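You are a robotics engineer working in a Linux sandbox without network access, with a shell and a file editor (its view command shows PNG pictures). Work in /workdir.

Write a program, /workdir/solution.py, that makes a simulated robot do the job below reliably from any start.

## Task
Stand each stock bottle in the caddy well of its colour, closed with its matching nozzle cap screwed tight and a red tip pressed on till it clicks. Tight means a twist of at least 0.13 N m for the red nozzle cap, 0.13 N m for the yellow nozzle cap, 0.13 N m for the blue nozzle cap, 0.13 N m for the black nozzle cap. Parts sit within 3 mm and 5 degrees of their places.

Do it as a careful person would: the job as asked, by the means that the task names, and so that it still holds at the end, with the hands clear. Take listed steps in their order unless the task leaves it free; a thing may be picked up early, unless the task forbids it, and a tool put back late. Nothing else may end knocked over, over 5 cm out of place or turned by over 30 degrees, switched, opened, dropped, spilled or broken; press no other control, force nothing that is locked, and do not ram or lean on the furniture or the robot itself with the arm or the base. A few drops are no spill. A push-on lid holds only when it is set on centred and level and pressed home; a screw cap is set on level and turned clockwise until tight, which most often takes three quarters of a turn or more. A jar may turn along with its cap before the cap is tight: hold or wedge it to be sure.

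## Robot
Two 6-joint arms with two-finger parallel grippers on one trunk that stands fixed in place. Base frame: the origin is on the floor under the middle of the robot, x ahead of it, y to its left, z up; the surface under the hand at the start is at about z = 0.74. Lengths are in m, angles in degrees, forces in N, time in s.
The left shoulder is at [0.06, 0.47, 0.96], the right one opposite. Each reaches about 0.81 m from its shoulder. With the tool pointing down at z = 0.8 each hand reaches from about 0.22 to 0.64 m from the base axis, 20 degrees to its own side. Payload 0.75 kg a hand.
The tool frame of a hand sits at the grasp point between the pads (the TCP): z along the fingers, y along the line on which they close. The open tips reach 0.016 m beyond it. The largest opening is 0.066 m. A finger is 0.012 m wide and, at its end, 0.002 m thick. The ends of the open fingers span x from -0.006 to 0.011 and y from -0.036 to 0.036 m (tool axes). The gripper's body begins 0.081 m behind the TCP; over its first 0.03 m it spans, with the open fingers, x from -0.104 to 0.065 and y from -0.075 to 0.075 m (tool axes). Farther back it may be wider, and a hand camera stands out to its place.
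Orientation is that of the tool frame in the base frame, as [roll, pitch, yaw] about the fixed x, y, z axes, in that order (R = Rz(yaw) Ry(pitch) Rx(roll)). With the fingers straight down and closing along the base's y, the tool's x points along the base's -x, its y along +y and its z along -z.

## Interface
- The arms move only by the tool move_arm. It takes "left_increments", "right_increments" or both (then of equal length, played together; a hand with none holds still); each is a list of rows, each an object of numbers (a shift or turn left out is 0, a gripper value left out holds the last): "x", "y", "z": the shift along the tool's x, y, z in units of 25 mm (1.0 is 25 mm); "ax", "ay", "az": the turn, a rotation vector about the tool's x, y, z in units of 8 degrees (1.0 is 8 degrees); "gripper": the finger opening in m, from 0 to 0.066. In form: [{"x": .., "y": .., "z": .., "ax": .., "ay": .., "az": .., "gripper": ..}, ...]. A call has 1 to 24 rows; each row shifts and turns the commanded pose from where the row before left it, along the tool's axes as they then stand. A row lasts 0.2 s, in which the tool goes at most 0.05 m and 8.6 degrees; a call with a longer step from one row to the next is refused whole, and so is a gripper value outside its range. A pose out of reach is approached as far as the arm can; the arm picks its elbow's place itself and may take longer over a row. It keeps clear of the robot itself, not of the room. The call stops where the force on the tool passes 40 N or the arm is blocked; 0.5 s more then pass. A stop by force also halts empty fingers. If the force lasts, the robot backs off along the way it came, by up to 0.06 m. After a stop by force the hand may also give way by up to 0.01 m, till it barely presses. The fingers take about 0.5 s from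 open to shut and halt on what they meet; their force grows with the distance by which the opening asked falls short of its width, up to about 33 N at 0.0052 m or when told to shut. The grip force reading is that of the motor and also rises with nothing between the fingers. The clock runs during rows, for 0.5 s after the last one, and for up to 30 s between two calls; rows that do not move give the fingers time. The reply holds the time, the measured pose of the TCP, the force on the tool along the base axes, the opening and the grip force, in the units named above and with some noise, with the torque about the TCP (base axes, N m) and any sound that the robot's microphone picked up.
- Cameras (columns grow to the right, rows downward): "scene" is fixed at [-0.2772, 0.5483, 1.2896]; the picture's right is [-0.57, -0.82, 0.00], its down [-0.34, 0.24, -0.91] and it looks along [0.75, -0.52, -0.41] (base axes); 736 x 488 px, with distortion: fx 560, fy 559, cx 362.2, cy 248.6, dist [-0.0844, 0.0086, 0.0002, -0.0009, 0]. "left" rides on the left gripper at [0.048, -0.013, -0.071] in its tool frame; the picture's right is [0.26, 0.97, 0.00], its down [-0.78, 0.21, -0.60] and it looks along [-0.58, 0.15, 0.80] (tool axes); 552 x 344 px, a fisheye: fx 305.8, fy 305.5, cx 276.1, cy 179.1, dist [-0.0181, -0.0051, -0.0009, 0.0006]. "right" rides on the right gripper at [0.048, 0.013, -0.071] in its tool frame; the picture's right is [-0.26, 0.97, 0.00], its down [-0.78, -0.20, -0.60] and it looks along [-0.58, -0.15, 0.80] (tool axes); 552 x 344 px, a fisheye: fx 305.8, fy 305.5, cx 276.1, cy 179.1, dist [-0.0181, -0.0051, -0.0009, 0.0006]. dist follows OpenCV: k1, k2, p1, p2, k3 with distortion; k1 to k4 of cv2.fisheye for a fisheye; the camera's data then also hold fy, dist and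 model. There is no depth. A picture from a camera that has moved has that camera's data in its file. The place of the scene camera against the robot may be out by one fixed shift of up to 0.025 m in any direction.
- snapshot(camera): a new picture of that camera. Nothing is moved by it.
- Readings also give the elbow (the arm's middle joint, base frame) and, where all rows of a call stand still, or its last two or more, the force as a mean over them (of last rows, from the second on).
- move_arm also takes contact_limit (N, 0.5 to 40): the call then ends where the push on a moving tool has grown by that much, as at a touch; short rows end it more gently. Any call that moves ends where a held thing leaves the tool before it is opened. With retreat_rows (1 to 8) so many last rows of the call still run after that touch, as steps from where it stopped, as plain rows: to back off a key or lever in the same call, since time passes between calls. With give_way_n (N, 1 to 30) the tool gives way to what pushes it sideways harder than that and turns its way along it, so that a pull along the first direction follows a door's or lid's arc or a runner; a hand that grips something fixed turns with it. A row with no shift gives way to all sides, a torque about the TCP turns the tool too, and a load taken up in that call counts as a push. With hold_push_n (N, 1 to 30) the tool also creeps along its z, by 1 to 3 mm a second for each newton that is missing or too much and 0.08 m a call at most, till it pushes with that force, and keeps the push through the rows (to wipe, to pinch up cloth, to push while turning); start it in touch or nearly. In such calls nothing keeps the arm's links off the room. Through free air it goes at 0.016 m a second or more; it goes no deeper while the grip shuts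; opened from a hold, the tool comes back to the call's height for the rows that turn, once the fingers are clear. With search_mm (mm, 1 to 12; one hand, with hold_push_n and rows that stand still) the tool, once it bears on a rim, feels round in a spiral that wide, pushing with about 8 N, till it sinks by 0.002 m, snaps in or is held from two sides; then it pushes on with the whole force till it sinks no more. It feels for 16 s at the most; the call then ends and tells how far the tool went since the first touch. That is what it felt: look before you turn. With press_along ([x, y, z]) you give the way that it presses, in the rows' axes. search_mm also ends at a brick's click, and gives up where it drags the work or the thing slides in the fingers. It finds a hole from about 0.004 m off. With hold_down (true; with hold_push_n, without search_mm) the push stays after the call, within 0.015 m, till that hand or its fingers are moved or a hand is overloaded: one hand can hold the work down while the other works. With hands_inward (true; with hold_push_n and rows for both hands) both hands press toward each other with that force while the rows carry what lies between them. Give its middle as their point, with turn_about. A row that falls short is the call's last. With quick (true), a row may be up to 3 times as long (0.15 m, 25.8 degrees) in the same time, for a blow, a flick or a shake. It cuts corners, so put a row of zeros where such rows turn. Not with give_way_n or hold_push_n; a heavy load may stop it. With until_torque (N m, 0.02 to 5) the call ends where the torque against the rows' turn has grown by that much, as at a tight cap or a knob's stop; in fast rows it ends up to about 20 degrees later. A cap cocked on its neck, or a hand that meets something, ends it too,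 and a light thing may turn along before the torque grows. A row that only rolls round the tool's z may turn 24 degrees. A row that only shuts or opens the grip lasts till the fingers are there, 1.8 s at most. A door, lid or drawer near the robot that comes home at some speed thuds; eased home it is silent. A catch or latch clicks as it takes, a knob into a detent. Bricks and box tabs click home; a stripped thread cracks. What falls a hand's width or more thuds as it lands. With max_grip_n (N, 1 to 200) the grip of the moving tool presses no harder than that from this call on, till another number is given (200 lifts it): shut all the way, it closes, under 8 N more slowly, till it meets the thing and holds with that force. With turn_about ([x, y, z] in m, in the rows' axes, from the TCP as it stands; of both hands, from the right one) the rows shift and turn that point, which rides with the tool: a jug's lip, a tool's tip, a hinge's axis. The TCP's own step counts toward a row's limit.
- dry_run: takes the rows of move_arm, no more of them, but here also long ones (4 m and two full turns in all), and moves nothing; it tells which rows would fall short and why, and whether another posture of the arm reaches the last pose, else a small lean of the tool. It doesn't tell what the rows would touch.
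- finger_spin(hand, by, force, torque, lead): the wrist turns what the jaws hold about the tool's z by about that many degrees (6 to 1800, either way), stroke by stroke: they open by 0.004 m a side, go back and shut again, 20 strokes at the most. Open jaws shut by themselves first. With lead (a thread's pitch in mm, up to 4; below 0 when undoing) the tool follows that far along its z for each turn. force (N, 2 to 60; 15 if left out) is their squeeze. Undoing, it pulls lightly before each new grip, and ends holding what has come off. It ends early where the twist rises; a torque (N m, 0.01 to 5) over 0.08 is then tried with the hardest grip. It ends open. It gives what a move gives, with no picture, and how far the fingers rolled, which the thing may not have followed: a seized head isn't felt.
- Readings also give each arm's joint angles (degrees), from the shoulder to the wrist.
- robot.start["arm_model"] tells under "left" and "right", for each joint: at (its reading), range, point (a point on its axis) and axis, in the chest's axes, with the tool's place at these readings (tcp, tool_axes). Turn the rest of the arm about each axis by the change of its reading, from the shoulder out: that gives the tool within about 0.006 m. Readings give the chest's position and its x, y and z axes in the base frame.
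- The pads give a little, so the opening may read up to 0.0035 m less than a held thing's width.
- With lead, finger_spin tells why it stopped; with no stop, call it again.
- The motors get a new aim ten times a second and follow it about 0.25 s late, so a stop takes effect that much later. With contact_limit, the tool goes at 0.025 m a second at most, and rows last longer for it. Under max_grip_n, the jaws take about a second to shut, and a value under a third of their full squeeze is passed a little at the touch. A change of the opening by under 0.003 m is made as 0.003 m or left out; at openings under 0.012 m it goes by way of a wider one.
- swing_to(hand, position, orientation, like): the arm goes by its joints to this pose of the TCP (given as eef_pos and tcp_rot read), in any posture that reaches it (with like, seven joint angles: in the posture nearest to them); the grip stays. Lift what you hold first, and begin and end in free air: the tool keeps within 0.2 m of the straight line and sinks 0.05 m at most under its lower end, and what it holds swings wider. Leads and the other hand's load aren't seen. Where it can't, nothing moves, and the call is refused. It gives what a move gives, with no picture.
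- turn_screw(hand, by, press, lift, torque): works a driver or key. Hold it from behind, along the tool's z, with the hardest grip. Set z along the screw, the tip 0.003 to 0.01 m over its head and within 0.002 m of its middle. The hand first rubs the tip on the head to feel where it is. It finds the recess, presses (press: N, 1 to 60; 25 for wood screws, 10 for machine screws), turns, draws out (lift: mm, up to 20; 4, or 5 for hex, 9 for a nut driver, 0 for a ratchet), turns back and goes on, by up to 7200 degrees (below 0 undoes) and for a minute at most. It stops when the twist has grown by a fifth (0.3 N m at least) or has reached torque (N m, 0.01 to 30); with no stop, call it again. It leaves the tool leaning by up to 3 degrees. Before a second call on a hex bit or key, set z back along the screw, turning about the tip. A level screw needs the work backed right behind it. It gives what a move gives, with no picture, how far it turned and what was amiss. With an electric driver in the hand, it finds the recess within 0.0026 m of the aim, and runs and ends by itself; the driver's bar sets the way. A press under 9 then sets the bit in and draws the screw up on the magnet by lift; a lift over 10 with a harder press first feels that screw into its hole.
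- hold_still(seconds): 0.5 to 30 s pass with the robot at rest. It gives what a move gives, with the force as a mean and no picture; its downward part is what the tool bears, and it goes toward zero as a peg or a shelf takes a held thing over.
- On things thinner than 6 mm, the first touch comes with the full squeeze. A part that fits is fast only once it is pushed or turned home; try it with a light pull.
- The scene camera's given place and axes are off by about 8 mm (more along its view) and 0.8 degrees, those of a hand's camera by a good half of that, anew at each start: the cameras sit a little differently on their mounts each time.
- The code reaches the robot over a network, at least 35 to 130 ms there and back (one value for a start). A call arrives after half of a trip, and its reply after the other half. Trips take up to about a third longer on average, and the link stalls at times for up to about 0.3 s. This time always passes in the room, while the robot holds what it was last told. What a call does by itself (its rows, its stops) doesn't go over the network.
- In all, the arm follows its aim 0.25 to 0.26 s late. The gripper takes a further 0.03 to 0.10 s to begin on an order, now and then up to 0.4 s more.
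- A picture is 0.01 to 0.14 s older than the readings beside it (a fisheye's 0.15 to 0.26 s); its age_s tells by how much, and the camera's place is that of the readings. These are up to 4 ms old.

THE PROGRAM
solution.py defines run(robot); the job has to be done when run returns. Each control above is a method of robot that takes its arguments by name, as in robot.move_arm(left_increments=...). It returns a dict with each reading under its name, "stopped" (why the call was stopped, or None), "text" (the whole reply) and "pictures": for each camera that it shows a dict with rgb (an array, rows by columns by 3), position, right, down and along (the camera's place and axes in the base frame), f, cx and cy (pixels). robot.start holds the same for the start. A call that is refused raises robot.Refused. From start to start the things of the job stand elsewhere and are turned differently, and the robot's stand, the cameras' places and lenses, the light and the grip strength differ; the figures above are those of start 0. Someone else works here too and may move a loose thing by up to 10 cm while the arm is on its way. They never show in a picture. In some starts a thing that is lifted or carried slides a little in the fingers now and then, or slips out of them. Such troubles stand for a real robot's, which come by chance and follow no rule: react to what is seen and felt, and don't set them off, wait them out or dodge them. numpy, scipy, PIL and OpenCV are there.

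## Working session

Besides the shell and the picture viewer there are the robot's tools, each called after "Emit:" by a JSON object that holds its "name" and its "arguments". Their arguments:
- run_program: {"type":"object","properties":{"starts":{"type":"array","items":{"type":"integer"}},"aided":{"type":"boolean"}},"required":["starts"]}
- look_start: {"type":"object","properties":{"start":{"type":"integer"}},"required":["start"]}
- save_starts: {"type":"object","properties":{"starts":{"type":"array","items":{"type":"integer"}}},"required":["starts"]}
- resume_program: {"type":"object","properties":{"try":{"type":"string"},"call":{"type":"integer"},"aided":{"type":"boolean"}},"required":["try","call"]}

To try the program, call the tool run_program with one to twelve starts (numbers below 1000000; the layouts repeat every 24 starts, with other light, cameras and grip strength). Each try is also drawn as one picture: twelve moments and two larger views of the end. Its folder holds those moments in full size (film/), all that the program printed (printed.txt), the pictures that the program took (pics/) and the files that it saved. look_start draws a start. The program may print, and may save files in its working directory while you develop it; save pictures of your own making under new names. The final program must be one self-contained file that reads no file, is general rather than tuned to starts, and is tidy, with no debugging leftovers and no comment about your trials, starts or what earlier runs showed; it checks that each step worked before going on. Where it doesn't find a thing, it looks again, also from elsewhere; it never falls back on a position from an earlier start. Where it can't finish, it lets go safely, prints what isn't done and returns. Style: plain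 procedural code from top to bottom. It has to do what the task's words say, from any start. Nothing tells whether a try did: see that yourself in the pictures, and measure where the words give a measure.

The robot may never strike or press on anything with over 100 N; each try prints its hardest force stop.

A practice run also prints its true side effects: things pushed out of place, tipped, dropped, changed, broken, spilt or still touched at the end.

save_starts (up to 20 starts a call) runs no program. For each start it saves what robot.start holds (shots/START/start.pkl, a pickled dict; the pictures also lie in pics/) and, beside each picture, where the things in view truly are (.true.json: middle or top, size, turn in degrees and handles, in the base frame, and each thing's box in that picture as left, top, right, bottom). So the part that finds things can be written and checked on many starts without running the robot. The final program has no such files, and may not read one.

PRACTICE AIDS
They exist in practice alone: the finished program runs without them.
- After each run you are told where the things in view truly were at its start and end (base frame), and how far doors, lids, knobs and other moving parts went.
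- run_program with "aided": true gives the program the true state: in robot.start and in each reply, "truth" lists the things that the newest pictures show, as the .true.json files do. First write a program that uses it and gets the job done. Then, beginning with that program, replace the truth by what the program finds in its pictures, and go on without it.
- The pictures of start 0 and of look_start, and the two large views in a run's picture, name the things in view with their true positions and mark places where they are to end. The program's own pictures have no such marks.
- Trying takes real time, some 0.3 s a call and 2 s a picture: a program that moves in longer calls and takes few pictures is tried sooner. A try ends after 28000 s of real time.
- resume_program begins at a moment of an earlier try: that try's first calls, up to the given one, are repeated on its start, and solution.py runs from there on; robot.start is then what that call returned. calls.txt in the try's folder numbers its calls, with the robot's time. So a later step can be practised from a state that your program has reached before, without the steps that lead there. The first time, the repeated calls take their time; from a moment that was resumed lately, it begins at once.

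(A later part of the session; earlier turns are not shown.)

```bash
cd /workdir; cat src/g_look.py src/h_handle.py
```

```text
# ---------------------------------------------------------------- looking round

# Places and tool angles from which the left hand looks over the table; the right hand takes their mirror images.
SURVEY = ((0.22, 0.16, 1.01, -10, 20, 10), (0.49, 0.43, 1.04, -20, 50, -170), (0.51, 0.04, 1.01, -20, 40, -120),
          (0.56, 0.34, 1.1, -80, 50, 130), (0.28, 0.0, 1.03, -80, 0, -100), (0.39, 0.43, 1.02, -100, 50, -130),
          (0.46, 0.38, 1.03, -40, -10, 70), (0.32, 0.0, 1.01, 0, 60, -120))
parts = [dict(kind=kind, colour="red" if kind == "tip" else colour, number=4 * i + k, riders=[], done=False, turned=0, troubles=0)
         for i, kind in enumerate(PROFILE) for k, colour in enumerate(COLOURS)]


def known(part):
    return len(other_things(part)) < len(things)


def loose_parts(*kinds):
    """The parts of these kinds that are not fixed on another part."""
    riding = [rider["number"] for part in parts for rider, _ in part["riders"]]
    return [part for part in parts if part["kind"] in kinds and part["number"] not in riding]


def look(hand):
    return prepare(take_shot(hand))


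def survey(shift=0.0):
    shots = []
    for hand, side in zip(HANDS, (1, -1)):
        park(other_hand(hand))
        set_fingers(hand, OPEN)
        for x, y, z, heading, lean, spin in SURVEY:
            q = inverse(arms[hand]["base"], np.array([x - shift, side * (y - shift), z]), tool_axes(side * heading, lean, side * spin))
            if arm_gaps(hand, q, OPEN).min() > 0.01:
                travel(hand, q)
                shots.append(take_shot(hand))
    park("right")
    return shots


def fit_caddy(shots, spread, reaches):
    """The caddy's pose moved to where its edges are in the shots, and the share of the edges that agree then."""
    before, total, clears = world["caddy"], np.zeros(6), [shot["clear"].copy() for shot in shots]
    for shot, clear in zip(shots, clears):
        for thing in things:
            if thing["kind"] == "bottle":
                blot(clear, shot, hull_points(thing), 3)
    for reach in reaches:
        origin = world["caddy"][0]
        J, miss, weight = map(np.concatenate, zip(*[caddy_misses(shot, reach, origin, clear) for shot, clear in zip(shots, clears)]))
        change = robust_step(J, miss, weight, np.array(spread), -total, reach)
        total += change
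        world["caddy"] = shifted(world["caddy"], change, origin)
    pose, world["caddy"] = world["caddy"], before
    return pose, np.sum((weight > 0.3) & (np.abs(miss - J @ change) < 1.5)) / (np.sum(weight >= 0) + 5)


def find_caddy(shots):
    """Fits the caddy where it was or, failing that, where one of the shots shows it; the bottles in it go along."""
    spread, reaches, fits = [0.01, 0.01, 0.002, 0.05, 0.05, 0.1], (14, 10, 6, 4, 3, 2), []
    for start in itertools.chain([world["caddy"]], (sight_caddy(shot)[1] for shot in shots)):
        if start is not None and not any(share > 0.6 for _, share in fits):
            world["caddy"] = start
            fits.append(fit_caddy(shots, spread, reaches))
    world["caddy"] = max(fits, key=lambda entry: entry[1])[0]
    for bottle in loose_parts("bottle"):
        if bottle["done"]:
            put(bottle, *well_floor(bottle["colour"]))


def absent(part, shots):
    """Whether the shots clearly show that a part is not in its place."""
    seen = fit(part, views_of(part, shots), [0.002] * 3 + [0.01] * 3, slack=0.004)
    return seen["shown"] > 40 and seen["match"] < 0.4


def check_done(shots):
    """Takes back what the shots do not bear out: a bottle in its well, the tip on it."""
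    for bottle in loose_parts("bottle"):
        if bottle["done"] and absent(bottle, shots):
            bottle["done"] = False
        elif bottle["done"] and absent(family(bottle)[2], shots):
            things[:] = other_things(family(bottle)[2])
            bottle["done"], family(bottle)[1]["riders"] = False, []


def note_found(part, found):
    put(part, found["p"], found["axis"])
    if not known(part):
        things.extend(family(part))


def take_stock(shots):
    """Checks the known parts against the shots and searches them for the others.

    The first round is lenient, since parts that are not yet known may hide each other; the second goes strip by strip.
    """
    for least, strips in ((0.5, 1), (0.6, 4)):
        centres = [(0.48, ((k + 0.5) / strips - 0.5) * 1.12) for k in range(strips)]
        for part in loose_parts(*PROFILE):
            if known(part) and not part["done"]:
                seen = best_fit(part, shots, 0.004)
                if plausible(seen, least):
                    note_found(part, seen)
                else:
                    things[:] = other_things(*family(part))
        for part in loose_parts(*PROFILE):
            found = None if known(part) else search(part, shots, centres, (0.3, 0.56 / strips), least)
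            if found:
                note_found(part, found)


def seek(part):
    """Looks for a missing part from close by, spot after spot, beginning where it was last. Tells whether it is found."""
    spots = np.array([[x, y, BOARD_Z] for x in (0.33, 0.48, 0.63) for y in np.arange(-3, 4) * 0.15])
    last = part.get("p", np.array([0.45, {"bottle": 0.3, "cap": -0.3, "tip": 0}[part["kind"]], BOARD_Z]))
    shots = []
    for spot in spots[np.argsort(norm(spots - last))]:
        hand = min(HANDS, key=lambda side: norm(spot - SHOULDER[side]) + bool(arms[side]["held"]))
        park(other_hand(hand))
        set_fingers(hand, OPEN)
        for across in (None, unit(spot - SHOULDER[hand])):
            q = plan_view(hand, spot, (), (0.28, 0.34), across)
            if q is not None and find_way(hand, joints(hand), q) is not None:
                travel(hand, q)
                shots.append(look(hand))
        found = search(part, shots, [spot], (0.14, 0.14)) if len(shots) > 1 else None
        if found:
            note_found(part, found)
            return True
    return False


def confirm(thing, shots):
    """Fits a part that rests where it is believed to be; one that is hidden is left as it is."""
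    spread = [0.005, 0.005, 0.0002, 0.005, 0.005, 0.3] if is_flat(thing) else [0.004, 0.004, 0.001, 0.04, 0.04, 0.2]
    seen = fit(thing, views_of(thing, shots), spread, slack=0.006)
    if seen["shown"] > 15 and seen["match"] < 0.45:
        lose(thing, "is not where it was")
    if seen["shown"] > 15:
        seen = rested(seen)
        put(thing, seen["p"], seen["axis"])


def grip_spread(thing):
    """How far a part may shift and turn in the fingers, along the tool's axes."""
    play = 0.001 + 0.1 * RADIUS[thing["kind"]]
    return [play, 0.0015, play, 0.015, 0.1, 0.015]


def note_grip(hand, seen):
    p, R = tool_pose(hand)
    arms[hand]["grip"] = (seen["p"] - p) @ R, seen["axis"] @ R
    put(arms[hand]["held"], seen["p"], seen["axis"])


def check_grip(hand, shots):
    """Measures how the held part sits in the fingers, trying also how it may have slid or swung in them."""
    thing, (p, R) = arms[hand]["held"], tool_pose(hand)
    step, pivot = 0.5 * RADIUS[thing["kind"]], p + R @ [0.0034, 0, 0.01]
    best = fit(thing, views_of(thing, shots), grip_spread(thing), R, slack=0.006)
    if best["shown"] > 15 and best["match"] < 0.7:
        lead = best["evidence"] + 6
        for angle, along, across in itertools.product(range(-60, 61, 15), range(-2, 3), range(-1, 2)):
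            at, axis = shifted((thing["p"], thing["axis"]), np.r_[0, 0, 0, angle * DEG * R[:, 1]], pivot)
            guess = dict(thing, p=at + step * (along * axis + 0.8 * across * np.cross(axis, R[:, 1])), axis=axis)
            seen = fit(guess, views_of(guess, shots), grip_spread(thing), R, slack=0.6 * step)
            merit = seen["evidence"] - abs(angle) / 10 - abs(along) - abs(across)
            if merit > lead and seen["match"] > 0.55:
                best, lead = seen, merit
    if best["shown"] > 15 and best["match"] > 0.4:
        note_grip(hand, best)


def fit_pair(hand, pair, poses, shots, shift):
    """Fits the held part and the part that it goes on at once, from these poses; a shot by the other hand shifts as a whole.

    Gives the evidence, the fitted poses and the shots as they then stand.
    """
    spread = np.r_[grip_spread(pair[0]), 0.005, 0.005, 0.001, [0.004] * 3, [0.004] * 3]
    axes, total = np.eye(15), np.r_[np.zeros(12), shift]
    axes[:6, :6] = np.kron(np.eye(2), tool_pose(hand)[1])
    for slack in (0.005, 0.004, 0.003, 0.002, 0.001, 0, 0):
        blocks, moved = [], [dict(shot, at=shot["at"] + total[12:] * (shot["hand"] != hand)) for shot in shots]
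        for part, pose in zip(pair, poses):
            put(part, *pose)
        for shot in moved:
            shot["clear"] = clear_view(shot)
            for k, part in enumerate(pair):
                reach = reach_for(part, shot, slack)
                own, miss, weight, coloured, contrast = thing_misses(part, shot, view_of(part, shot), reach)
                J = np.zeros((len(own), 15))
                J[:, 6 * k:6 * k + 6], J[:, 12:] = own, -own[:, :3] * (shot["hand"] != hand)
                blocks.append((J @ axes, miss, weight, contrast))
        J, miss, weight, contrast = map(np.concatenate, zip(*blocks))
        change = robust_step(J, miss, weight, spread, -total, reach)
        total += change
        poses = [shifted(pose, move, middle(part)) for part, pose, move in zip(pair, poses, (axes @ change)[:12].reshape(2, 6))]
    met = np.clip(weight / 0.5, 0, 1) * np.exp(-0.5 * ((miss - J @ change) / 1.3) ** 2)
    return np.sum((met + contrast - 0.6)[weight >= 0]) - np.sum((total / spread) ** 2), poses, moved


def line_up(hand, base, shots):
    """Measures the held part against the part that it goes on. Tells whether that one is seen in its place."""
    pair = arms[hand]["held"], base
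    poses = [(part["p"], part["axis"]) for part in pair]
    shifts = np.vstack([np.zeros(3), 0.0045 * ring_directions(6) @ shots[-1]["axes"].T])[:7 if len(shots) > 1 else 1]
    _, poses, shots = max((fit_pair(hand, pair, poses, shots, shift) for shift in shifts), key=lambda entry: entry[0])
    for part, pose in zip(pair, poses):
        put(part, *pose)
    note_grip(hand, pair[0])
    return fit(base, views_of(base, shots), [1e-5] * 6, slack=0)["match"] > 0.45


def line_up_with_well(hand, shots):
    """Fits the caddy and then the held bottle; a shot by the other hand is shifted to agree on the caddy."""
    pose, share = fit_caddy(shots, [0.004, 0.004, 0.001, 0.005, 0.005, 0.02], (10, 7, 5, 3, 2))
    require(share > 0.4, "the caddy is not where it was")
    world["caddy"] = pose
    for shot in shots[1:]:
        shot["at"] = shot["at"] + pose[0] - fit_caddy([shot], [0.001] * 3 + [1e-5] * 3, (4, 3, 2))[0][0]
    check_grip(hand, shots)


def side_shots(hand, point, left_out):
    """A shot of a point by the other hand, across the view of this hand's camera, if there is such a view."""
    helper, (p, R) = other_hand(hand), tool_pose(hand)
    q = plan_view(helper, point, left_out, (0.17, 0.22, 0.28, 0.35), unit((point - p - R @ [0.048, 0, -0.071]) * [1, 1, 0]))
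    if q is None or find_way(helper, joints(helper), q) is None:
        return []
    set_fingers(helper, OPEN)
    travel(helper, q)
    shot = look(helper)
    park(helper)
    return [shot]


# ---------------------------------------------------------------- picking up and setting down

EASY = 9.0


def grasp(thing, hands, goal=None, rows=None):
    """Shuts the fingers of the best hand on a part, after a look from close by. Gives the hand."""
    job["handled"] = thing
    for _ in range(3):
        plan = plan_grasp(thing, hands, goal, rows)
        require(np.isfinite(plan["cost"]), f"there is no way to take the {name(thing)}")
        hand, p, R = plan["hand"], plan["p"], plan["R"]
        park(other_hand(hand))
        set_fingers(hand, plan["grasp"][3])
        travel(hand, inverse(arms[hand]["base"], p - BACK_OFF * R[:, 2], R))
        before = dict(thing)
        confirm(thing, [look(hand)])
        if norm(middle(thing) - middle(before)) < 0.005 and angle_between(thing["axis"], before["axis"]) < 10 * DEG:
            break
    change = turn_onto(before["axis"], thing["axis"])
    p, R = thing["p"] + change @ (p - before["p"]), change @ R
    short = p - (0.016 + RADIUS[thing["kind"]] - plan["grasp"][2]) * R[:, 2]
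    glide(hand, short, R)
    settle(hand, short, R, 0.0012, 2)
    require(not glide(hand, p, R, 0.2)["stopped"], f"the fingers meet something at the {name(thing)}")
    settle(hand, p, R, 0.001, 3)
    shut_on(hand, thing, plan["grasp"][3])
    return hand


def shut_on(hand, thing, opening):
    arm = arms[hand]
    set_fingers(hand, 0)
    if abs(arm["width"] + 0.001 - 2 * RADIUS[thing["kind"]]) > 0.005:
        let_go(hand, opening)
        raise RuntimeError(f"the fingers have missed the {name(thing)}")
    p, R = tool_pose(hand)
    grip = (thing["p"] - p) @ R * [1, 0, 1] + 0.0003 * EY, unit(thing["axis"] @ R * [1, 0, 1])
    arm.update(held=thing, grip=grip, opening=opening, lifted=False)


def let_go(hand, opening=None):
    """Opens the fingers and draws them back."""
    arms[hand].update(held=None, lifted=False)
    set_fingers(hand, opening or arms[hand]["opening"])
    p, R = tool_pose(hand)
    back = straight_path(hand, joints(hand), p - BACK_OFF * R[:, 2], R)
    back = back[np.isfinite(back).all(1)]
    if len(back):
        follow(hand, paced(hand, back, 0.3))


def pick_up(thing, hands, goal):
    hand = grasp(thing, hands, goal)
    p, R = tool_pose(hand)
    arms[hand].update(lifted=True, tries=0)
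    glide(hand, p + LIFT * EZ, R, 0.3)
    return hand


def plan_carry(hand, p, axis, rise):
    """The cost of bringing the held part to a place, if need be a little short of it, and the joint angles at the way in."""
    arm = arms[hand]
    for spare in (0.0, 0.1, 0.25):
        cost, at, R = rate_grips(hand, arm["held"], [arm["grip"]], arm["opening"], p + spare * rise, axis, (1 - spare) * rise, family(arm["held"]))
        if np.isfinite(cost[0]):
            break
    return cost[0] + 30 * spare, inverse(arm["base"], at[0] + (1 - spare) * rise, R[0])


def carry_over(hand, p, axis, rise):
    """Brings the held part to the beginning of its way in and measures its seat in the fingers there. Gives the shot."""
    thing = arms[hand]["held"]
    for _ in range(3):
        cost, q = plan_carry(hand, p, axis, rise)
        require(np.isfinite(cost), f"there is no way to put the {name(thing)} in its place")
        travel(hand, q)
        shot = look(hand)
        check_grip(hand, [shot])
        if norm(thing["p"] - p - rise) < 0.012 and angle_between(thing["axis"], axis) < 10 * DEG:
            break
    return shot


def pose_for(hand, p, axis):
    """The tool pose next to the present one that has the held part at p and axis."""
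    grip, R = arms[hand]["grip"], tool_pose(hand)[1]
    R = turn_onto(R @ grip[1], axis) @ R
    return p - R @ grip[0], R


def come_near(hand, p, R, way):
    """Comes to rest exactly at the distance way before a pose, moving along it last."""
    glide(hand, p + way + 0.005 * unit(way), R, 0.4)
    glide(hand, p + way, R, 0.2)
    settle(hand, p + way, R)


def bear_down(hand, p, R, axis, depths, forces):
    """Goes down along an axis through these heights over the pose, then presses there with these forces. Gives the height reached."""
    press(hand, [(p + depth * axis, R, 0 * axis) for depth in depths] + [(p, R, -force * axis) for force in forces])
    return (tool_pose(hand)[0] - p) @ axis


def set_down(hand, p, axis):
    thing = arms[hand]["held"]
    carry_over(hand, p, axis, 0.03 * EZ)
    at, R = pose_for(hand, p, axis)
    come_near(hand, at, R, 0.005 * EZ)
    bear_down(hand, at, R, EZ, (0.003, 0.001), (0.5, 1.5, 1.5) if thing["kind"] == "bottle" else (0, 0))
    let_go(hand)
    put(thing, p, axis)


def free_spots(thing, radius):
    """Level places with that much room round them and none of the parts but this one, the roomiest in the middle first."""
    spots = table_grid(0.015, 0).reshape(-1, 3)
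    spots[:, 2] = ground(spots)
    spots = spots[(np.abs(beyond_edge("board", BOARD_HALF, spots)) > radius + 0.004) & (spots[:, 0] > world["board"][0][0] - 0.18 + radius)]
    room = gaps(spots[:, None] + 0.02 * EZ, radius, family(thing))
    room = np.delete(room, [2, room.shape[1] - len(other_things(*family(thing))) - 2], 1).min(1)
    cost = 3 * norm(spots - [0.34, -0.06, TABLE_Z]) - 8 * np.minimum(room, 0.06)
    return spots[room > 0.012][np.argsort(cost[room > 0.012])]


def resting_poses(thing):
    """Places and axes in which a part could be left, the handiest first."""
    level, kind = ring_directions(8), thing["kind"]
    poses, spots = [], free_spots(thing, {"bottle": 0.026, "cap": 0.02, "tip": 0.013}[kind])
    while len(spots) and len(poses) < 32:
        axes = level - 0.05 * EZ if kind == "tip" else [EZ]
        poses += [(spots[0] + resting_height(kind, axis) * EZ - axis * BODY[kind] / 2, axis) for axis in unit(axes)]
        spots = spots[norm(spots - spots[0]) > 0.05]
    return poses


def lay_aside(hand):
    """Puts a part that is in the air down at a free place."""
    thing = arms[hand]["held"]
    poses = resting_poses(thing)
    costs = [plan_carry(hand, p, axis, 0.03 * EZ)[0] + 0.05 * rank for rank, (p, axis) in enumerate(poses)]
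    require(np.isfinite(costs).any(), f"there is no place to put the {name(thing)} down")
    set_down(hand, *poses[np.argmin(costs)])


def lay_handier(thing, hands, goal, limit):
    """Moves a part to where it can be taken for its goal at a cost under the limit. Tells whether there is such a place."""
    best = limit, None
    for p, axis in resting_poses(thing):
        cost = plan_grasp(dict(thing, p=p, axis=axis), hands, goal)["cost"]
        if cost < best[0]:
            best = min(best, (max(cost, plan_grasp(thing, HANDS, (p, axis, 0.03 * EZ))["cost"]), (p, axis)), key=lambda entry: entry[0])
        if best[0] < EASY:
            break
    if best[1]:
        set_down(pick_up(thing, HANDS, (*best[1], 0.03 * EZ)), *best[1])
    return best[1] is not None


def make_ready(thing, hands, goal):
    """Lays a part anew if it is hard to take for its goal as it lies."""
    cost = plan_grasp(thing, hands, goal)["cost"]
    if cost > 1.5 * EASY:
        lay_handier(thing, hands, goal, cost - 3)
```

```bash
cd /workdir; cat src/i_job.py; cat src/log.py exp/dbg.py
```

```text
# ---------------------------------------------------------------- the job

# Heights of a part over its seat: where it is lined up, where it meets the rim, and down to where it feels for the way in.
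HOVER = {"bottle": WELL_DEPTH + 0.02, "cap": 0.025, "tip": 0.024}
RIM = {"bottle": WELL_DEPTH, "cap": 0.0055, "tip": 0.0135}
PROBE = {"bottle": WELL_DEPTH - 0.012, "cap": 0.0, "tip": 0.004}
# The twist as read, which holds the wrist's friction besides the 0.13 N m that are asked for.
TIGHT = 0.24
FIRST_SPIN, LAST_SPIN = -160, 155
HOLDS = np.array([(height, angle, 0.004, 0.065, 0) for height, angle in ((0.07, -80), (0.08, -80), (0.075, -70), (0.09, -85), (0.07, 80), (0.08, 80))])


def seat(kind, bottle):
    """Place, axis and way in of a cap or tip on a bottle, or of the bottle in its well."""
    p, axis = well_floor(bottle["colour"]) if kind == "bottle" else (along_axis(bottle, CAP_SET if kind == "cap" else CAP_TIGHT + TIP_HOME), EZ)
    return p, axis, HOVER[kind] * axis


def aim(hand, bottle):
    """Carries the held part over its seat and lines it up by both cameras. Gives the tool's pose at the seat."""
    part = arms[hand]["held"]
    p, axis, rise = seat(part["kind"], bottle)
    shots = [carry_over(hand, p, axis, rise)]
    shots += side_shots(hand, p + rise, family(bottle) + [part])
    if part is bottle:
        line_up_with_well(hand, shots)
    else:
        base, height = family(bottle)[-1], CAP_TIGHT * len(bottle["riders"])
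        if not line_up(hand, base, shots):
            lose(bottle, "is not where it was")
        put(bottle, along_axis(base, -height), base["axis"])
    return pose_for(hand, *seat(part["kind"], bottle)[:2])


def enter(hand, bottle):
    """Lowers the held part past the rim of its seat, feeling round for the way in. Gives the tool's pose at the seat."""
    kind = arms[hand]["held"]["kind"]
    axis, rim, probe = seat(kind, bottle)[1], RIM[kind], PROBE[kind]
    depths, forces = [*np.linspace(rim + 0.002, probe, 6), probe], (2, 5, 5) if kind == "cap" else ()
    for radius in (0.0015, 0.003):
        p, R = aim(hand, bottle)
        for shift in np.vstack([np.zeros(3), radius * ring_directions(6)]):
            come_near(hand, p + shift, R, (rim + 0.004) * axis)
            if bear_down(hand, p + shift, R, axis, depths, forces) < 0.58 * rim + 0.42 * probe:
                return p + shift, R
        glide(hand, p + HOVER[kind] * axis, R, 0.3)
    raise RuntimeError(f"the {name(arms[hand]['held'])} does not go into its place")


def screwing_pose(cap_base, spin):
    """The right hand's pose on a cap, with its last joint at spin degrees."""
    heading = np.arctan2(*(cap_base - arms["right"]["base"])[1::-1]) / DEG
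    return cap_base + 0.018 * EZ, tool_axes(heading, 0, spin)


def stands(bottle):
    return bottle["axis"][2] > 0.999 and abs(bottle["p"][2] - ground(bottle["p"])) < 0.004


def working_cost(bottle):
    """How hard it is to hold a bottle with the left hand where it stands while the right one turns its cap."""
    q = inverse(arms["right"]["base"], *screwing_pose(along_axis(bottle, CAP_SET + 0.04), 0))
    cost = 2 * posture_cost(q) if stands(bottle) and np.isfinite(q).all() else np.inf
    return cost + plan_grasp(bottle, ["left"], rows=HOLDS)["cost"] if np.isfinite(cost) else np.inf


def plan_station(bottle):
    """The cost and the place of the best spot to bring a bottle to for its cap."""
    spots = free_spots(bottle, RADIUS["bottle"])[:120]
    costs = np.array([working_cost(dict(bottle, p=spot, axis=EZ)) for spot in spots]) + 0.01 * np.arange(len(spots))
    best = np.inf, None
    for _ in range(4):
        if np.isfinite(costs).any() and best[0] > 2 * EASY:
            spot = spots[costs.argmin()]
            best = min(best, (costs.min() + plan_grasp(bottle, HANDS, (spot, EZ, 0.03 * EZ))["cost"], spot), key=lambda entry: entry[0])
            costs[norm(spots - spot) < 0.05] = np.inf
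    return best


def bring_to_station(bottle):
    spot = plan_station(bottle)[1]
    require(spot is not None, f"there is no way to bring the {name(bottle)} between the hands")
    set_down(pick_up(bottle, HANDS, (spot, EZ, 0.03 * EZ)), spot, EZ)


def set_cap_on(bottle, cap):
    make_ready(cap, HANDS, seat("cap", bottle))
    hand = pick_up(cap, HANDS, seat("cap", bottle))
    p, R = enter(hand, bottle)
    bear_down(hand, p, R, EZ, (), (2, 0))
    let_go(hand)
    put(cap, along_axis(bottle, CAP_SET), EZ)
    cap["turned"] = 0


def spin_read():
    return joints("right")[5] / DEG


def twist():
    return np.mean([wait(0.5)["right_torque"][2] for _ in range(3)])


def take_cap(cap):
    """Winds the open right hand back and shuts it on the cap, pressing down."""
    p, R = screwing_pose(cap["p"], FIRST_SPIN)
    follow("right", paced("right", np.linspace(joints("right"), inverse(arms["right"]["base"], p + 0.008 * EZ, R), 30), 1))
    glide("right", p, R, 0.2)
    settle("right", p, R)
    set_fingers("right", 0)
    require(abs(arms["right"]["width"] - 2 * RADIUS["cap"]) < 0.004, f"the fingers have missed the {name(cap)}")
    bear_down("right", p, R, EZ, (), (2.5, 5))


def spin_cap(cap, by, force, **options):
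    """Turns the right hand on the cap by so many degrees, following the thread."""
    first = spin_read()
    turns = np.linspace(0, by, int(abs(by) / 8) + 2)[1:]
    press("right", [(*screwing_pose(cap["p"] - EZ * PITCH * angle / 360, first + angle), -force * EZ) for angle in turns], **options)
    cap["p"] = cap["p"] - EZ * PITCH * (spin_read() - first) / 360
    cap["turned"] += spin_read() - first


def stroke(cap):
    """Turns the cap as far as the wrist goes, or until the twist stays high. Tells whether it is tight."""
    for _ in range(8):
        if spin_read() < LAST_SPIN - 10:
            spin_cap(cap, min(110, LAST_SPIN - spin_read()), 5, until_torque=0.2)
            if job["reply"]["stopped"] or job["reply"]["right_torque"][2] > 0.17:
                for _ in range(3):
                    spin_cap(cap, min(6, LAST_SPIN + 10 - spin_read()), 2)
                    if twist() > TIGHT:
                        return True
    return False


def screw_tight(cap):
    p, R = screwing_pose(cap["p"], FIRST_SPIN)
    set_fingers("right", 0.054)
    travel("right", inverse(arms["right"]["base"], p + 0.04 * EZ, R))
    seen = fit(cap, views_of(cap, [look("right")]), [0.003, 0.003, 0.0005, 0.01, 0.01, 0.01], slack=0.006)
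    if seen["match"] < 0.4:
        lose(cap, "does not sit on the neck")
    cap["p"] = np.r_[seen["p"][:2], cap["p"][2]]
    for _ in range(4):
        take_cap(cap)
        tight = stroke(cap)
        cocked = tight and cap["turned"] < 200 and cap["troubles"] < 2
        if cocked:
            spin_cap(cap, max(FIRST_SPIN - 8 - spin_read(), -cap["turned"] - 8), 0)
        bear_down("right", *tool_pose("right"), EZ, (), (0, 0))
        if tight:
            let_go("right", 0.054)
            require(not cocked, f"the {name(cap)} has jammed on the neck")
            return
        set_fingers("right", 0.054)
    raise RuntimeError(f"the {name(cap)} turns without getting tight")


def sits_on(cap, bottle):
    offset = cap["p"] - bottle["p"]
    return norm(offset[:2]) < 0.005 and 0.148 < offset[2] < 0.16 and angle_between(cap["axis"], bottle["axis"]) < 7 * DEG


def close_bottle(bottle):
    """Sets the cap on, and screws it tight while the left hand holds the bottle."""
    cap = parts[bottle["number"] + len(COLOURS)]
    require(known(cap) or seek(cap), f"the {name(cap)} is nowhere to be seen")
    if not sits_on(cap, bottle):
        if working_cost(bottle) > EASY:
            bring_to_station(bottle)
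        set_cap_on(bottle, cap)
    grasp(bottle, ["left"], rows=HOLDS)
    job["handled"] = cap
    screw_tight(cap)
    bottle["riders"] = [(cap, CAP_TIGHT)]
    let_go("left")
    put(bottle, np.r_[bottle["p"][:2], ground(bottle["p"])], EZ)


def distance_to_wells(part):
    return min(norm((well_floor(colour)[0] - middle(part))[:2]) for colour in COLOURS)


def choose_tip(goal):
    """Of the tips that are easy to take, the one that the filled wells would hem in most; else the least hard one."""
    tips = loose_parts("tip")
    require(any(map(known, tips)) or seek(tips[0]), "no tip is to be seen")
    tips = [tip for tip in tips if known(tip)]
    costs = [min(plan_grasp(tip, HANDS, goal)["cost"], 2 * EASY + plan_grasp(tip, HANDS)["cost"]) for tip in tips]
    return tips[np.argmin([max(cost, EASY) + 40 * min(distance_to_wells(tip), 0.15) + 5 * tip["troubles"] for tip, cost in zip(tips, costs)])]


def clicked():
    return "snap" in job["heard"] or "click" in job["heard"]


def press_tip_on(bottle):
    if working_cost(bottle) == np.inf:
        bring_to_station(bottle)
    tip = choose_tip(seat("tip", bottle))
    make_ready(tip, HANDS, seat("tip", bottle))
    hand = pick_up(tip, HANDS, seat("tip", bottle))
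    job["heard"] = ""
    p, R = enter(hand, bottle)
    for force in (6, 11, 16, 22, 28):
        if not clicked():
            bear_down(hand, p, R, EZ, (), (force - 3, force, force))
    bear_down(hand, p, R, EZ, (), (4, 0, 0))
    if not clicked():
        glide(hand, p + HOVER["tip"] * EZ, R, 0.3)
        raise RuntimeError("the tip has not clicked")
    family(bottle)[1]["riders"] = [(tip, TIP_HOME)]
    let_go(hand)
    put(bottle, bottle["p"], bottle["axis"])


def clear_round_well(bottle):
    """Moves away the small parts that could not be taken any more once the bottle stands in its well."""
    place, floor = (bottle["p"], bottle["axis"]), well_floor(bottle["colour"])
    for part in loose_parts("cap", "tip"):
        if known(part) and norm((middle(part) - floor[0])[:2]) < 0.15:
            put(bottle, *floor)
            cost = plan_grasp(part, HANDS)["cost"]
            put(bottle, *place)
            if cost > EASY:
                lay_handier(part, HANDS, None, cost - 2)


def in_well(bottle):
    floor, axis = well_floor(bottle["colour"])
    return norm(bottle["p"] - floor) < 0.004 and angle_between(bottle["axis"], axis) < 5 * DEG


def stand_in_well(bottle):
    clear_round_well(bottle)
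    make_ready(bottle, HANDS, seat("bottle", bottle))
    hand = pick_up(bottle, HANDS, seat("bottle", bottle))
    p, R = enter(hand, bottle)
    floor, axis = well_floor(bottle["colour"])
    arms[hand]["lifted"] = False
    bear_down(hand, p, R, axis, np.linspace(WELL_DEPTH - 0.013, 0, 7), (2, 4, 4))
    bear_down(hand, p, R, axis, (), (0, 0))
    let_go(hand)
    put(bottle, floor, axis)
    seen = fit(bottle, views_of(bottle, [look(hand)]), [0.001, 0.001, 0.004, 0.02, 0.02, 0.02])
    put(bottle, seen["p"], seen["axis"])
    require(seen["match"] > 0.4 and in_well(bottle), f"the {name(bottle)} does not stand on the floor of its well")


def next_bottle(bottles):
    """A bottle that is begun, else the one that is the easiest to fetch; those that gave trouble come later."""
    costs = [0 if bottle["riders"] or working_cost(bottle) < EASY else min(plan_station(bottle)[0], 500) for bottle in bottles]
    return bottles[np.argmin([cost + 400 * (bottle["troubles"] // 4) for bottle, cost in zip(bottles, costs)])]


def finish(bottle):
    if not bottle["riders"]:
        close_bottle(bottle)
    if len(family(bottle)) < 3:
        press_tip_on(bottle)
    if not in_well(bottle):
        stand_in_well(bottle)
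    bottle["done"] = True


def find_bottles():
    for bottle in loose_parts("bottle"):
        if not known(bottle) and bottle["number"] not in job["gone"] and not seek(bottle):
            job["gone"].append(bottle["number"])


def withdraw(hand):
    """Lifts an empty hand straight up over the bottles, as far as that is free, and parks it."""
    path = raised(hand, joints(hand), max(OVER_BOTTLES + 0.06 - tool_pose(hand)[0][2], 0))
    room = arm_gaps(hand, path, arms[hand]["width"])
    free = np.cumprod((room > np.minimum(room[0], 0.008) - 0.001).all(1)).sum()
    if free > 2:
        follow(hand, paced(hand, path[:free], 0.6))
    park(hand)


def free_hands():
    """Lets go of what stands by itself, puts down what is in the air, and withdraws both hands."""
    for hand in HANDS[::-1]:
        arm = arms[hand]
        if not arm["lifted"]:
            if arm["held"] or job["reply"][hand + "_gripper_force"] > 5:
                let_go(hand, min(arm["width"] + 0.012, OPEN))
            withdraw(hand)
    for hand in HANDS:
        if arms[hand]["lifted"]:
            arms[hand]["tries"] += 1
            if arms[hand]["tries"] > 3:
                let_go(hand)
            else:
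                find_bottles()
                park(other_hand(hand))
                lay_aside(hand)
            withdraw(hand)


def get_bearings():
    """Surveys the table, from other places too if need be, until the arms agree on where caddy and board are."""
    shots = []
    for shift in (0.0, 0.03, -0.02):
        world.clear()
        shots += survey(shift)
        if calibrate(shots):
            return shots
    raise RuntimeError("caddy and board are not found")


def work(shots):
    """Finishes bottle after bottle, and looks over the whole table after each one and after any trouble."""
    for _ in range(40):
        bottle = job["handled"] = None
        try:
            if shots is None:
                free_hands()
                shots = [prepare(shot) for shot in survey()]
                find_caddy(shots)
                check_done(shots)
            take_stock(shots)
            find_bottles()
            left = [part for part in loose_parts("bottle") if known(part) and not part["done"] and part["troubles"] < 10]
            if not left:
                return
            bottle = next_bottle(left)
            finish(bottle)
        except (RuntimeError, job["robot"].Refused) as trouble:
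            print(f"Trouble: {trouble}.")
            for part in parts:
                part["troubles"] += part is bottle or part is job["handled"]
        shots = None


def run(robot):
    job.update(robot=robot, gone=[])
    take_in(robot.start)
    try:
        work(get_bearings())
        free_hands()
    except (RuntimeError, robot.Refused) as trouble:
        print(f"Given up: {trouble}.")
    for bottle in loose_parts("bottle"):
        if not bottle["done"]:
            print(f"Not done: the {name(bottle)}.")
import pickle as _pk, time as _tm
class _Log:
    def __init__(s,robot):
        s._r=robot; s.start=robot.start; s.Refused=robot.Refused; s._f=open('log.pkl','wb'); s._n=0; s._w('start',{},robot.start)
    def _w(s,name,kw,r):
        r2=dict(r); r2['pictures']={c:{k:(cv2.imencode('.png',v[:,:,::-1])[1] if k=='rgb' else v) for k,v in p.items()} for c,p in r.get('pictures',{}).items()}
        _pk.dump((s._n,name,kw,r2,_tm.time()),s._f); s._f.flush(); s._n+=1
    def note(s,name,**kw):
        _pk.dump((s._n-1,'note:'+name,kw,{},_tm.time()),s._f); s._f.flush()
    def __getattr__(s,name):
        def f(**kw):
            r=getattr(s._r,name)(**kw); s._w(name,kw,r); return r
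        return f
# ---- development wrapper: logs state and fits
import copy as _cp, base64 as _b64, zlib as _z, traceback as _tb
np.set_printoptions(linewidth=200,suppress=True,precision=1)
_G=globals(); _depth=[0]; _nt=[0]; _MAXT=6; _tr=open('trace.txt','w')
def _state(): return _pk.dumps((parts,things,arms,world,job.get('gone')))
def _say(*a): print('%d %.0f'%(job['robot']._n-1,job['reply']['t']),'.'*_depth[0],*a,file=_tr,flush=True)
def _short(x):
    if isinstance(x,dict) and 'kind' in x: return name(x)+str(x['number'])
    if isinstance(x,str): return x
    return ''
def _wrap(n,after=None,state=True):
    f=_G[n]
    def g(*a,**k):
        if state: job['robot'].note('state',fn=n,state=_state()); _say(n,*[s for s in map(_short,a) if s]); _depth[0]+=1
        try: r=f(*a,**k)
        except RuntimeError as e:
            if not hasattr(e,'told'):
                e.told=1; _say('!!',e); _nt[0]+=1
                if _nt[0]>=_MAXT: raise KeyError('too many troubles')
            raise
        finally: _depth[0]-=state
        if after: after(r,*a,**k)
        return r
    _G[n]=g
def _fit(r,t,views,spread,frame=np.eye(3),slack=.005):
    if _quiet[0]: return
    job['robot'].note('fit',before={k:t[k] for k in('kind','colour','number','p','axis')},after={k:v for k,v in r.items() if k!='riders'},shots=[s.get('n') for s,_ in views],ats=[s['at'] for s,_ in views],spread=spread,frame=frame,state=_state())
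    _say(' fit',name(t),[s.get('n') for s,_ in views],'d',(middle(r)-middle(t))@frame*1000,'%.1f'%(angle_between(r['axis'],t['axis'])/DEG),'m%.2f a%.2f c%.2f'%(r['match'],r['agreement'],r['contrast']))
_quiet=[0]
def _hush(n):
    f=_G[n]
    def g(*a,**k):
        _quiet[0]+=1
        try: return f(*a,**k)
        finally: _quiet[0]-=1
    _G[n]=g
_wrap('fit',_fit,False); _hush('take_stock'); _hush('search')
_wrap('take_shot',lambda r,h:r.update(n=job['robot']._n-1),False)
_plan={}
_wrap('plan_grasp',lambda r,*a,**k:_plan.update(r),False)
def _F(h): r=job['reply']; return 'F%s o%.1f %s %s'%(np.array(r[h+'_contact_force']),r[h+'_opening']*1000,r['stopped'] or '',r.get('heard',''))
_wrap('shut_on',lambda r,h,t,o:_say(' shut',h,_plan['grasp'][:4]*[1000,1,1000,1000],'cost %.1f'%_plan['cost'],'e',(tool_pose(h)[0]-_plan['p'])*1000,_F(h),job['reply'][h+'_gripper_force']),False)
_wrap('bear_down',lambda r,h,p,R,ax,d,f:_say(' bear',f,'e',(tool_pose(h)[0]-p)*1000,'%.1f'%(norm(turn_vector(tool_pose(h)[1]@R.T))/DEG),_F(h)),False)
_wrap('come_near',lambda r,h,p,R,w:_say(' near e',(tool_pose(h)[0]-p-w)*1000,'%.1f'%(norm(turn_vector(tool_pose(h)[1]@R.T))/DEG),_F(h)),False)
_wrap('spin_cap',lambda r,c,by,f,**k:_say(' spin %.0f turned %.0f'%(by,c['turned']),'T',job['reply']['right_torque'][2],'e',(tool_pose('right')[0]-c['p']-.018*EZ)*1000,_F('right')[:50]),False)
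_wrap('twist',lambda r:_say(' twist %.2f'%r),False)
_wrap('fit_caddy',lambda r,s,*a:_say(' caddy',[x.get('n') for x in s],(r[0][0]-world['caddy'][0])*1000,'%.2f'%r[1]),False)
_wrap('absent',lambda r,p,s:r and _say(' ABSENT',name(p)),False)
_wrap('take_stock',lambda r,s:_say(' stock missing',[name(p) for p in parts if not known(p)]))
_hush('check_grip'); _g={}
def _cg(h,shots,f=check_grip):
    g=arms[h]['grip']; f(h,shots); n=arms[h]['grip']; t=arms[h]['held']; c=BODY[t['kind']]/2
    _say(' grip',name(t),[s.get('n') for s in shots],'unchanged' if n is g else ((n[0]+c*n[1]-g[0]-c*g[1])*1000,round(angle_between(n[1],g[1])/DEG,1)))
check_grip=_cg
def _lu(h,base,shots,f=line_up):
    job['robot'].note('state',fn='line_up',state=_state(),shots=[s.get('n') for s in shots]); t=arms[h]['held']; a=(t['p'],base['p'],shots[-1]['at']); _fp.clear(); r=f(h,base,shots); shots=max(_fp,key=lambda e:e[0])[2]
    _say(' line_up held',(t['p']-a[0])*1000,'base',(base['p']-a[1])*1000,'side',(shots[-1]['at']-a[2])*1000,r,[round(e[0]) for e in _fp]); return r
line_up=_lu; _fp=[]
_wrap('fit_pair',lambda r,*a:_fp.append(r),False)
_wrap('settle',lambda r,h,p,R,*a:norm(tool_pose(h)[0]-p)>.002 and _say(' UNSETTLED',(tool_pose(h)[0]-p)*1000,_F(h)),False)
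for _n in 'survey seek close_bottle bring_to_station grasp set_down set_cap_on screw_tight press_tip_on aim side_shots stand_in_well lay_aside lay_handier free_hands let_go work'.split(): _wrap(_n)
_run=run
def run(robot):
    robot=_Log(robot)
    try:
        if 'RESUME' not in _G: _run(robot)
        else:
            a,b,c,d,e=_pk.loads(_z.decompress(_b64.b64decode(RESUME))); parts[:]=a; things[:]=b; arms.update(c); world.update(d); job.update(robot=robot,gone=e); take_in(robot.start)
            try: resumed()
            except RuntimeError as t: print('Trouble',t)
    except Exception: print(_tb.format_exc()[-900:])
    job['robot'].note('state',fn='end',state=_state()); print('END t=%.0f'%job['reply']['t'],sum(p['done'] for p in parts),'of 4')
```

```bash
cd /workdir; cat dv.py ed.py t24.py py; cat lg.py tipt.py; ls runs | tail -20
```

```text
from off import *
def restore(b):
    import pickle
    a,t,c,d,e=pickle.loads(b); parts[:]=a; things[:]=t; arms.update(c); world.clear(); world.update(d); job['gone']=e
class Run:
    def __init__(s,run,st):
        s.L=rl.load(run,st,decode=False); s.by={e[0]:e for e in s.L if not e[1].startswith('note')}
        s.fits=[e for e in s.L if e[1]=='note:fit']; s.states=[e for e in s.L if e[1]=='note:state']
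    def reading(s,n):
        while 'left_eef_pos' not in s.by[n][3]: n-=1
        return s.by[n][3]
    def shot(s,n):
        (h,p),=s.by[n][3]['pictures'].items(); p=dict(p,rgb=cv2.imdecode(p['rgb'],1)[:,:,::-1].copy())
        keep={k:dict(v) for k,v in arms.items()}
        for a in arms.values(): a['held']=None
        take_in(s.reading(n)); x=prepare(make_shot(h,p)); x['n']=n; x['truth']=s.by[n][3].get('truth')
        for k in keep: arms[k].update(keep[k])
        return x
    def state(s,n,fn=None):
        e=[e for e in s.states if e[0]<=n and (fn is None or e[2]['fn']==fn)][-1]; restore(e[2]['state']); take_in(s.reading(e[0])); return e
def crop(s,fs,n=400,zoom=.6,mask=False):
    if isinstance(fs,dict): fs=[fs]
    u=project(s,np.vstack([hull_points(f) for f in fs])); c=(u.min(0)+u.max(0))/2; h=max((u.max(0)-u.min(0)).max()*zoom,20); k=n/2/h
    im=bgr(s)
    if mask: im=(im*(0.6+0.4*s['clear'][...,None])).astype(np.uint8)
    im=cv2.warpAffine(im,np.array([[k,0,n/2-k*c[0]],[0,k,n/2-k*c[1]]]),(n,n),flags=cv2.INTER_CUBIC)
    for f in fs:
        for p in project(s,outline(f,s['at'],RADIUS[f['kind']]/6)[0]): cv2.circle(im,tuple(np.round((p-c)*k+n/2).astype(int).tolist()),1,(0,255,0),-1)
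    return im
def tr(s,kind=None):
    return [(t['name'],np.round(np.array(t.get('centre',t.get('top')))*1000,1).tolist(),t.get('tilt')) for t in s['truth'] or [] if kind is None or kind in t['name']]
def commanded(r,hand):
    """commanded joint angles after each call (valid until the first stop)"""
    p,R=read_pose(r.by[0][3],hand); out={}; q=read_joints(r.by[0][3],hand)
    for n in sorted(r.by):
        e=r.by[n]; rows=e[2].get(hand+'_increments')
        if not rows: continue
        for w in rows:
            p=p+R@np.array([w.get(k,0) for k in 'xyz'])*.025; R=R@turn(np.array([w.get(k,0) for k in('ax','ay','az')])*8*DEG)
        rd=read_joints(e[3],hand)
        if e[3]['stopped']: p,R=read_pose(e[3],hand)
        out[n]=(inverse(SHOULDER[hand],p,R,rd),rd)
    return out
import re
def sub(f,a,b,n=1):
    s=open('src/'+f).read(); assert s.count(a)>=1,(f,a); assert n is None or s.count(a)==n,(f,a,s.count(a)); open('src/'+f,'w').write(s.replace(a,b))
def cut(f,name):
    s=open('src/'+f).read(); m=re.search(r'^def %s\(.*?(?=^\S|\Z)'%name,s,re.S|re.M); assert m,name
    i=m.start(); m2=re.compile(r'^\S',re.M).search(s,s.index('\n',i)); j=m2.start() if m2 else len(s)
    open('src/'+f,'w').write((s[:i]+s[j:]).rstrip('\n')+'\n'); return s[i:j]
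def rep(f,name,new):
    s=open('src/'+f).read(); i=re.search(r'^def %s\('%name,s,re.M).start(); m2=re.compile(r'^\S',re.M).search(s,s.index('\n',i)); j=m2.start() if m2 else len(s)
    open('src/'+f,'w').write(s[:i]+new.strip('\n')+('\n\n\n' if m2 else '\n')+s[j:])
# line_up replay: t24.py RUN:START[:n,n..] ...
from dv import *
def truthpose(s,kind,near):
    T=[t for t in s['truth'] if t['name'].endswith(kind)]; return min((np.array(t['centre']) for t in T),key=lambda c:norm(c-near))
ims=[]; res=[]; _fp=fit_pair
def fit_pair(*a):
    r=_fp(*a); res.append(r); return r
line_up.__globals__['fit_pair']=fit_pair
for a in sys.argv[1:]:
    a=a.split(':'); st=int(a[1]); r=Run(int(a[0]),st)
    for e in r.states:
        if e[2]['fn']=='line_up' and (len(a)<3 or str(e[0]) in a[2].split(',')):
            restore(e[2]['state']); S=[r.shot(n) for n in e[2]['shots']]; h=S[0]['hand']; take_in(r.reading(e[0]))
            held=arms[h]['held']; kind={'tip':'cap','cap':'bottle'}[held['kind']]
            base=min((t for t in things if t['kind']==kind),key=lambda t:norm((t['p']-held['p'])[:2])); t0=time.time()
            g=arms[h]['grip']; at=S[-1]['at']; b0=base['p']; res.clear(); ok=line_up(h,base,S); S=max(res,key=lambda e:e[0])[2]
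            A,B=along_axis(held,length(held)/2),along_axis(base,length(base)/2)
            tru=truthpose(S[-1],held['kind'],A)-truthpose(S[-1],kind,B); err=(A-B-tru)*1000
            rays=[unit((held['p']-s['at'])*[1,1,0]) for s in S]
            print(st,e[0],h[0],held['kind'],ok,'err',err.round(1),'side',((S[-1]['at']-at)*1000).round(1),'base',((base['p']-b0)*1000).round(1),'grip',((arms[h]['grip'][0]-g[0])*1000).round(1),'ang %.0f'%(angle_between(rays[0],rays[-1])/DEG),'%.1fs'%(time.time()-t0),[round(x[0]) for x in res],'<<<<' if norm(err[:2])>2 else '')
            if norm(err[:2])>2 or len(a)>2: ims+=[crop(s,[base,held] if kind=='cap' else [held],400,.8 if kind=='cap' else 1.5,True) for s in S]
if ims: mont(ims[:16],4,'v/a.png',1)
#!/bin/bash
cd /workdir; OMP_NUM_THREADS=1 PYTHONPATH=/workdir:$PYTHONPATH python3 "$@"
# lg.py RUN START FROM TO PATTERN : calls with truth of things matching
from dv import *
r=Run(int(sys.argv[1]),int(sys.argv[2])); pat=sys.argv[5:] 
for n in range(int(sys.argv[3]),int(sys.argv[4])+1):
    if n not in r.by: break
    e=r.by[n]; R=e[3]
    if 'left_eef_pos' in R:
        k=[k for k in e[2] if 'incr' in k]; h=k[0].split('_')[0] if k else None
        T=[(np.round(np.array(t['centre'])*1000).astype(int).tolist(),t.get('tilt','')) for t in R.get('truth') or [] if any(p in t['name'] for p in pat)]
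        print(n,e[1][:4],*( [h[0],len(e[2][k[0]]),np.round(np.array(R[h+'_eef_pos'])*1000,1),R[h+'_contact_force'],R[h+'_opening']] if h else []),R['t'],R.get('heard',''),(R['stopped'] or '')[:40],*T)
from dv import *
r=Run(int(sys.argv[1]),int(sys.argv[2]))
for a in sys.argv[3:]:
  lo,hi=map(int,a.split('-'))
  for n in range(lo,hi+1):
    R=r.by[n][3]; k=[k for k in r.by[n][2] if 'incr' in k]
    if not k: continue
    h=k[0].split('_')[0]; p=np.array(R[h+'_eef_pos'])
    f=lambda s:min((t for t in R['truth'] if t['name'].endswith(s)),key=lambda t:norm((np.array(t['centre'])-p)))
    T,C=f('tip'),f('cap'); print(n,'tip-cap',(np.array(T['centre'])-C['centre'])*1000,'tilt',T['tilt'],C['tilt'],'cap',np.array(C['centre'])*1000,'hand',p*1000,R[h+'_contact_force'],R.get('heard',''))
  print()
015_start73
015_start84
015_start85
015_start86
015_start87
015_start89
015_start90
015_start91
015_start92
015_start93
015_start94
015_start95
016_start101
016_start111
016_start96
016_start98
017_start101
017_start108
017_start116
017_start97
```

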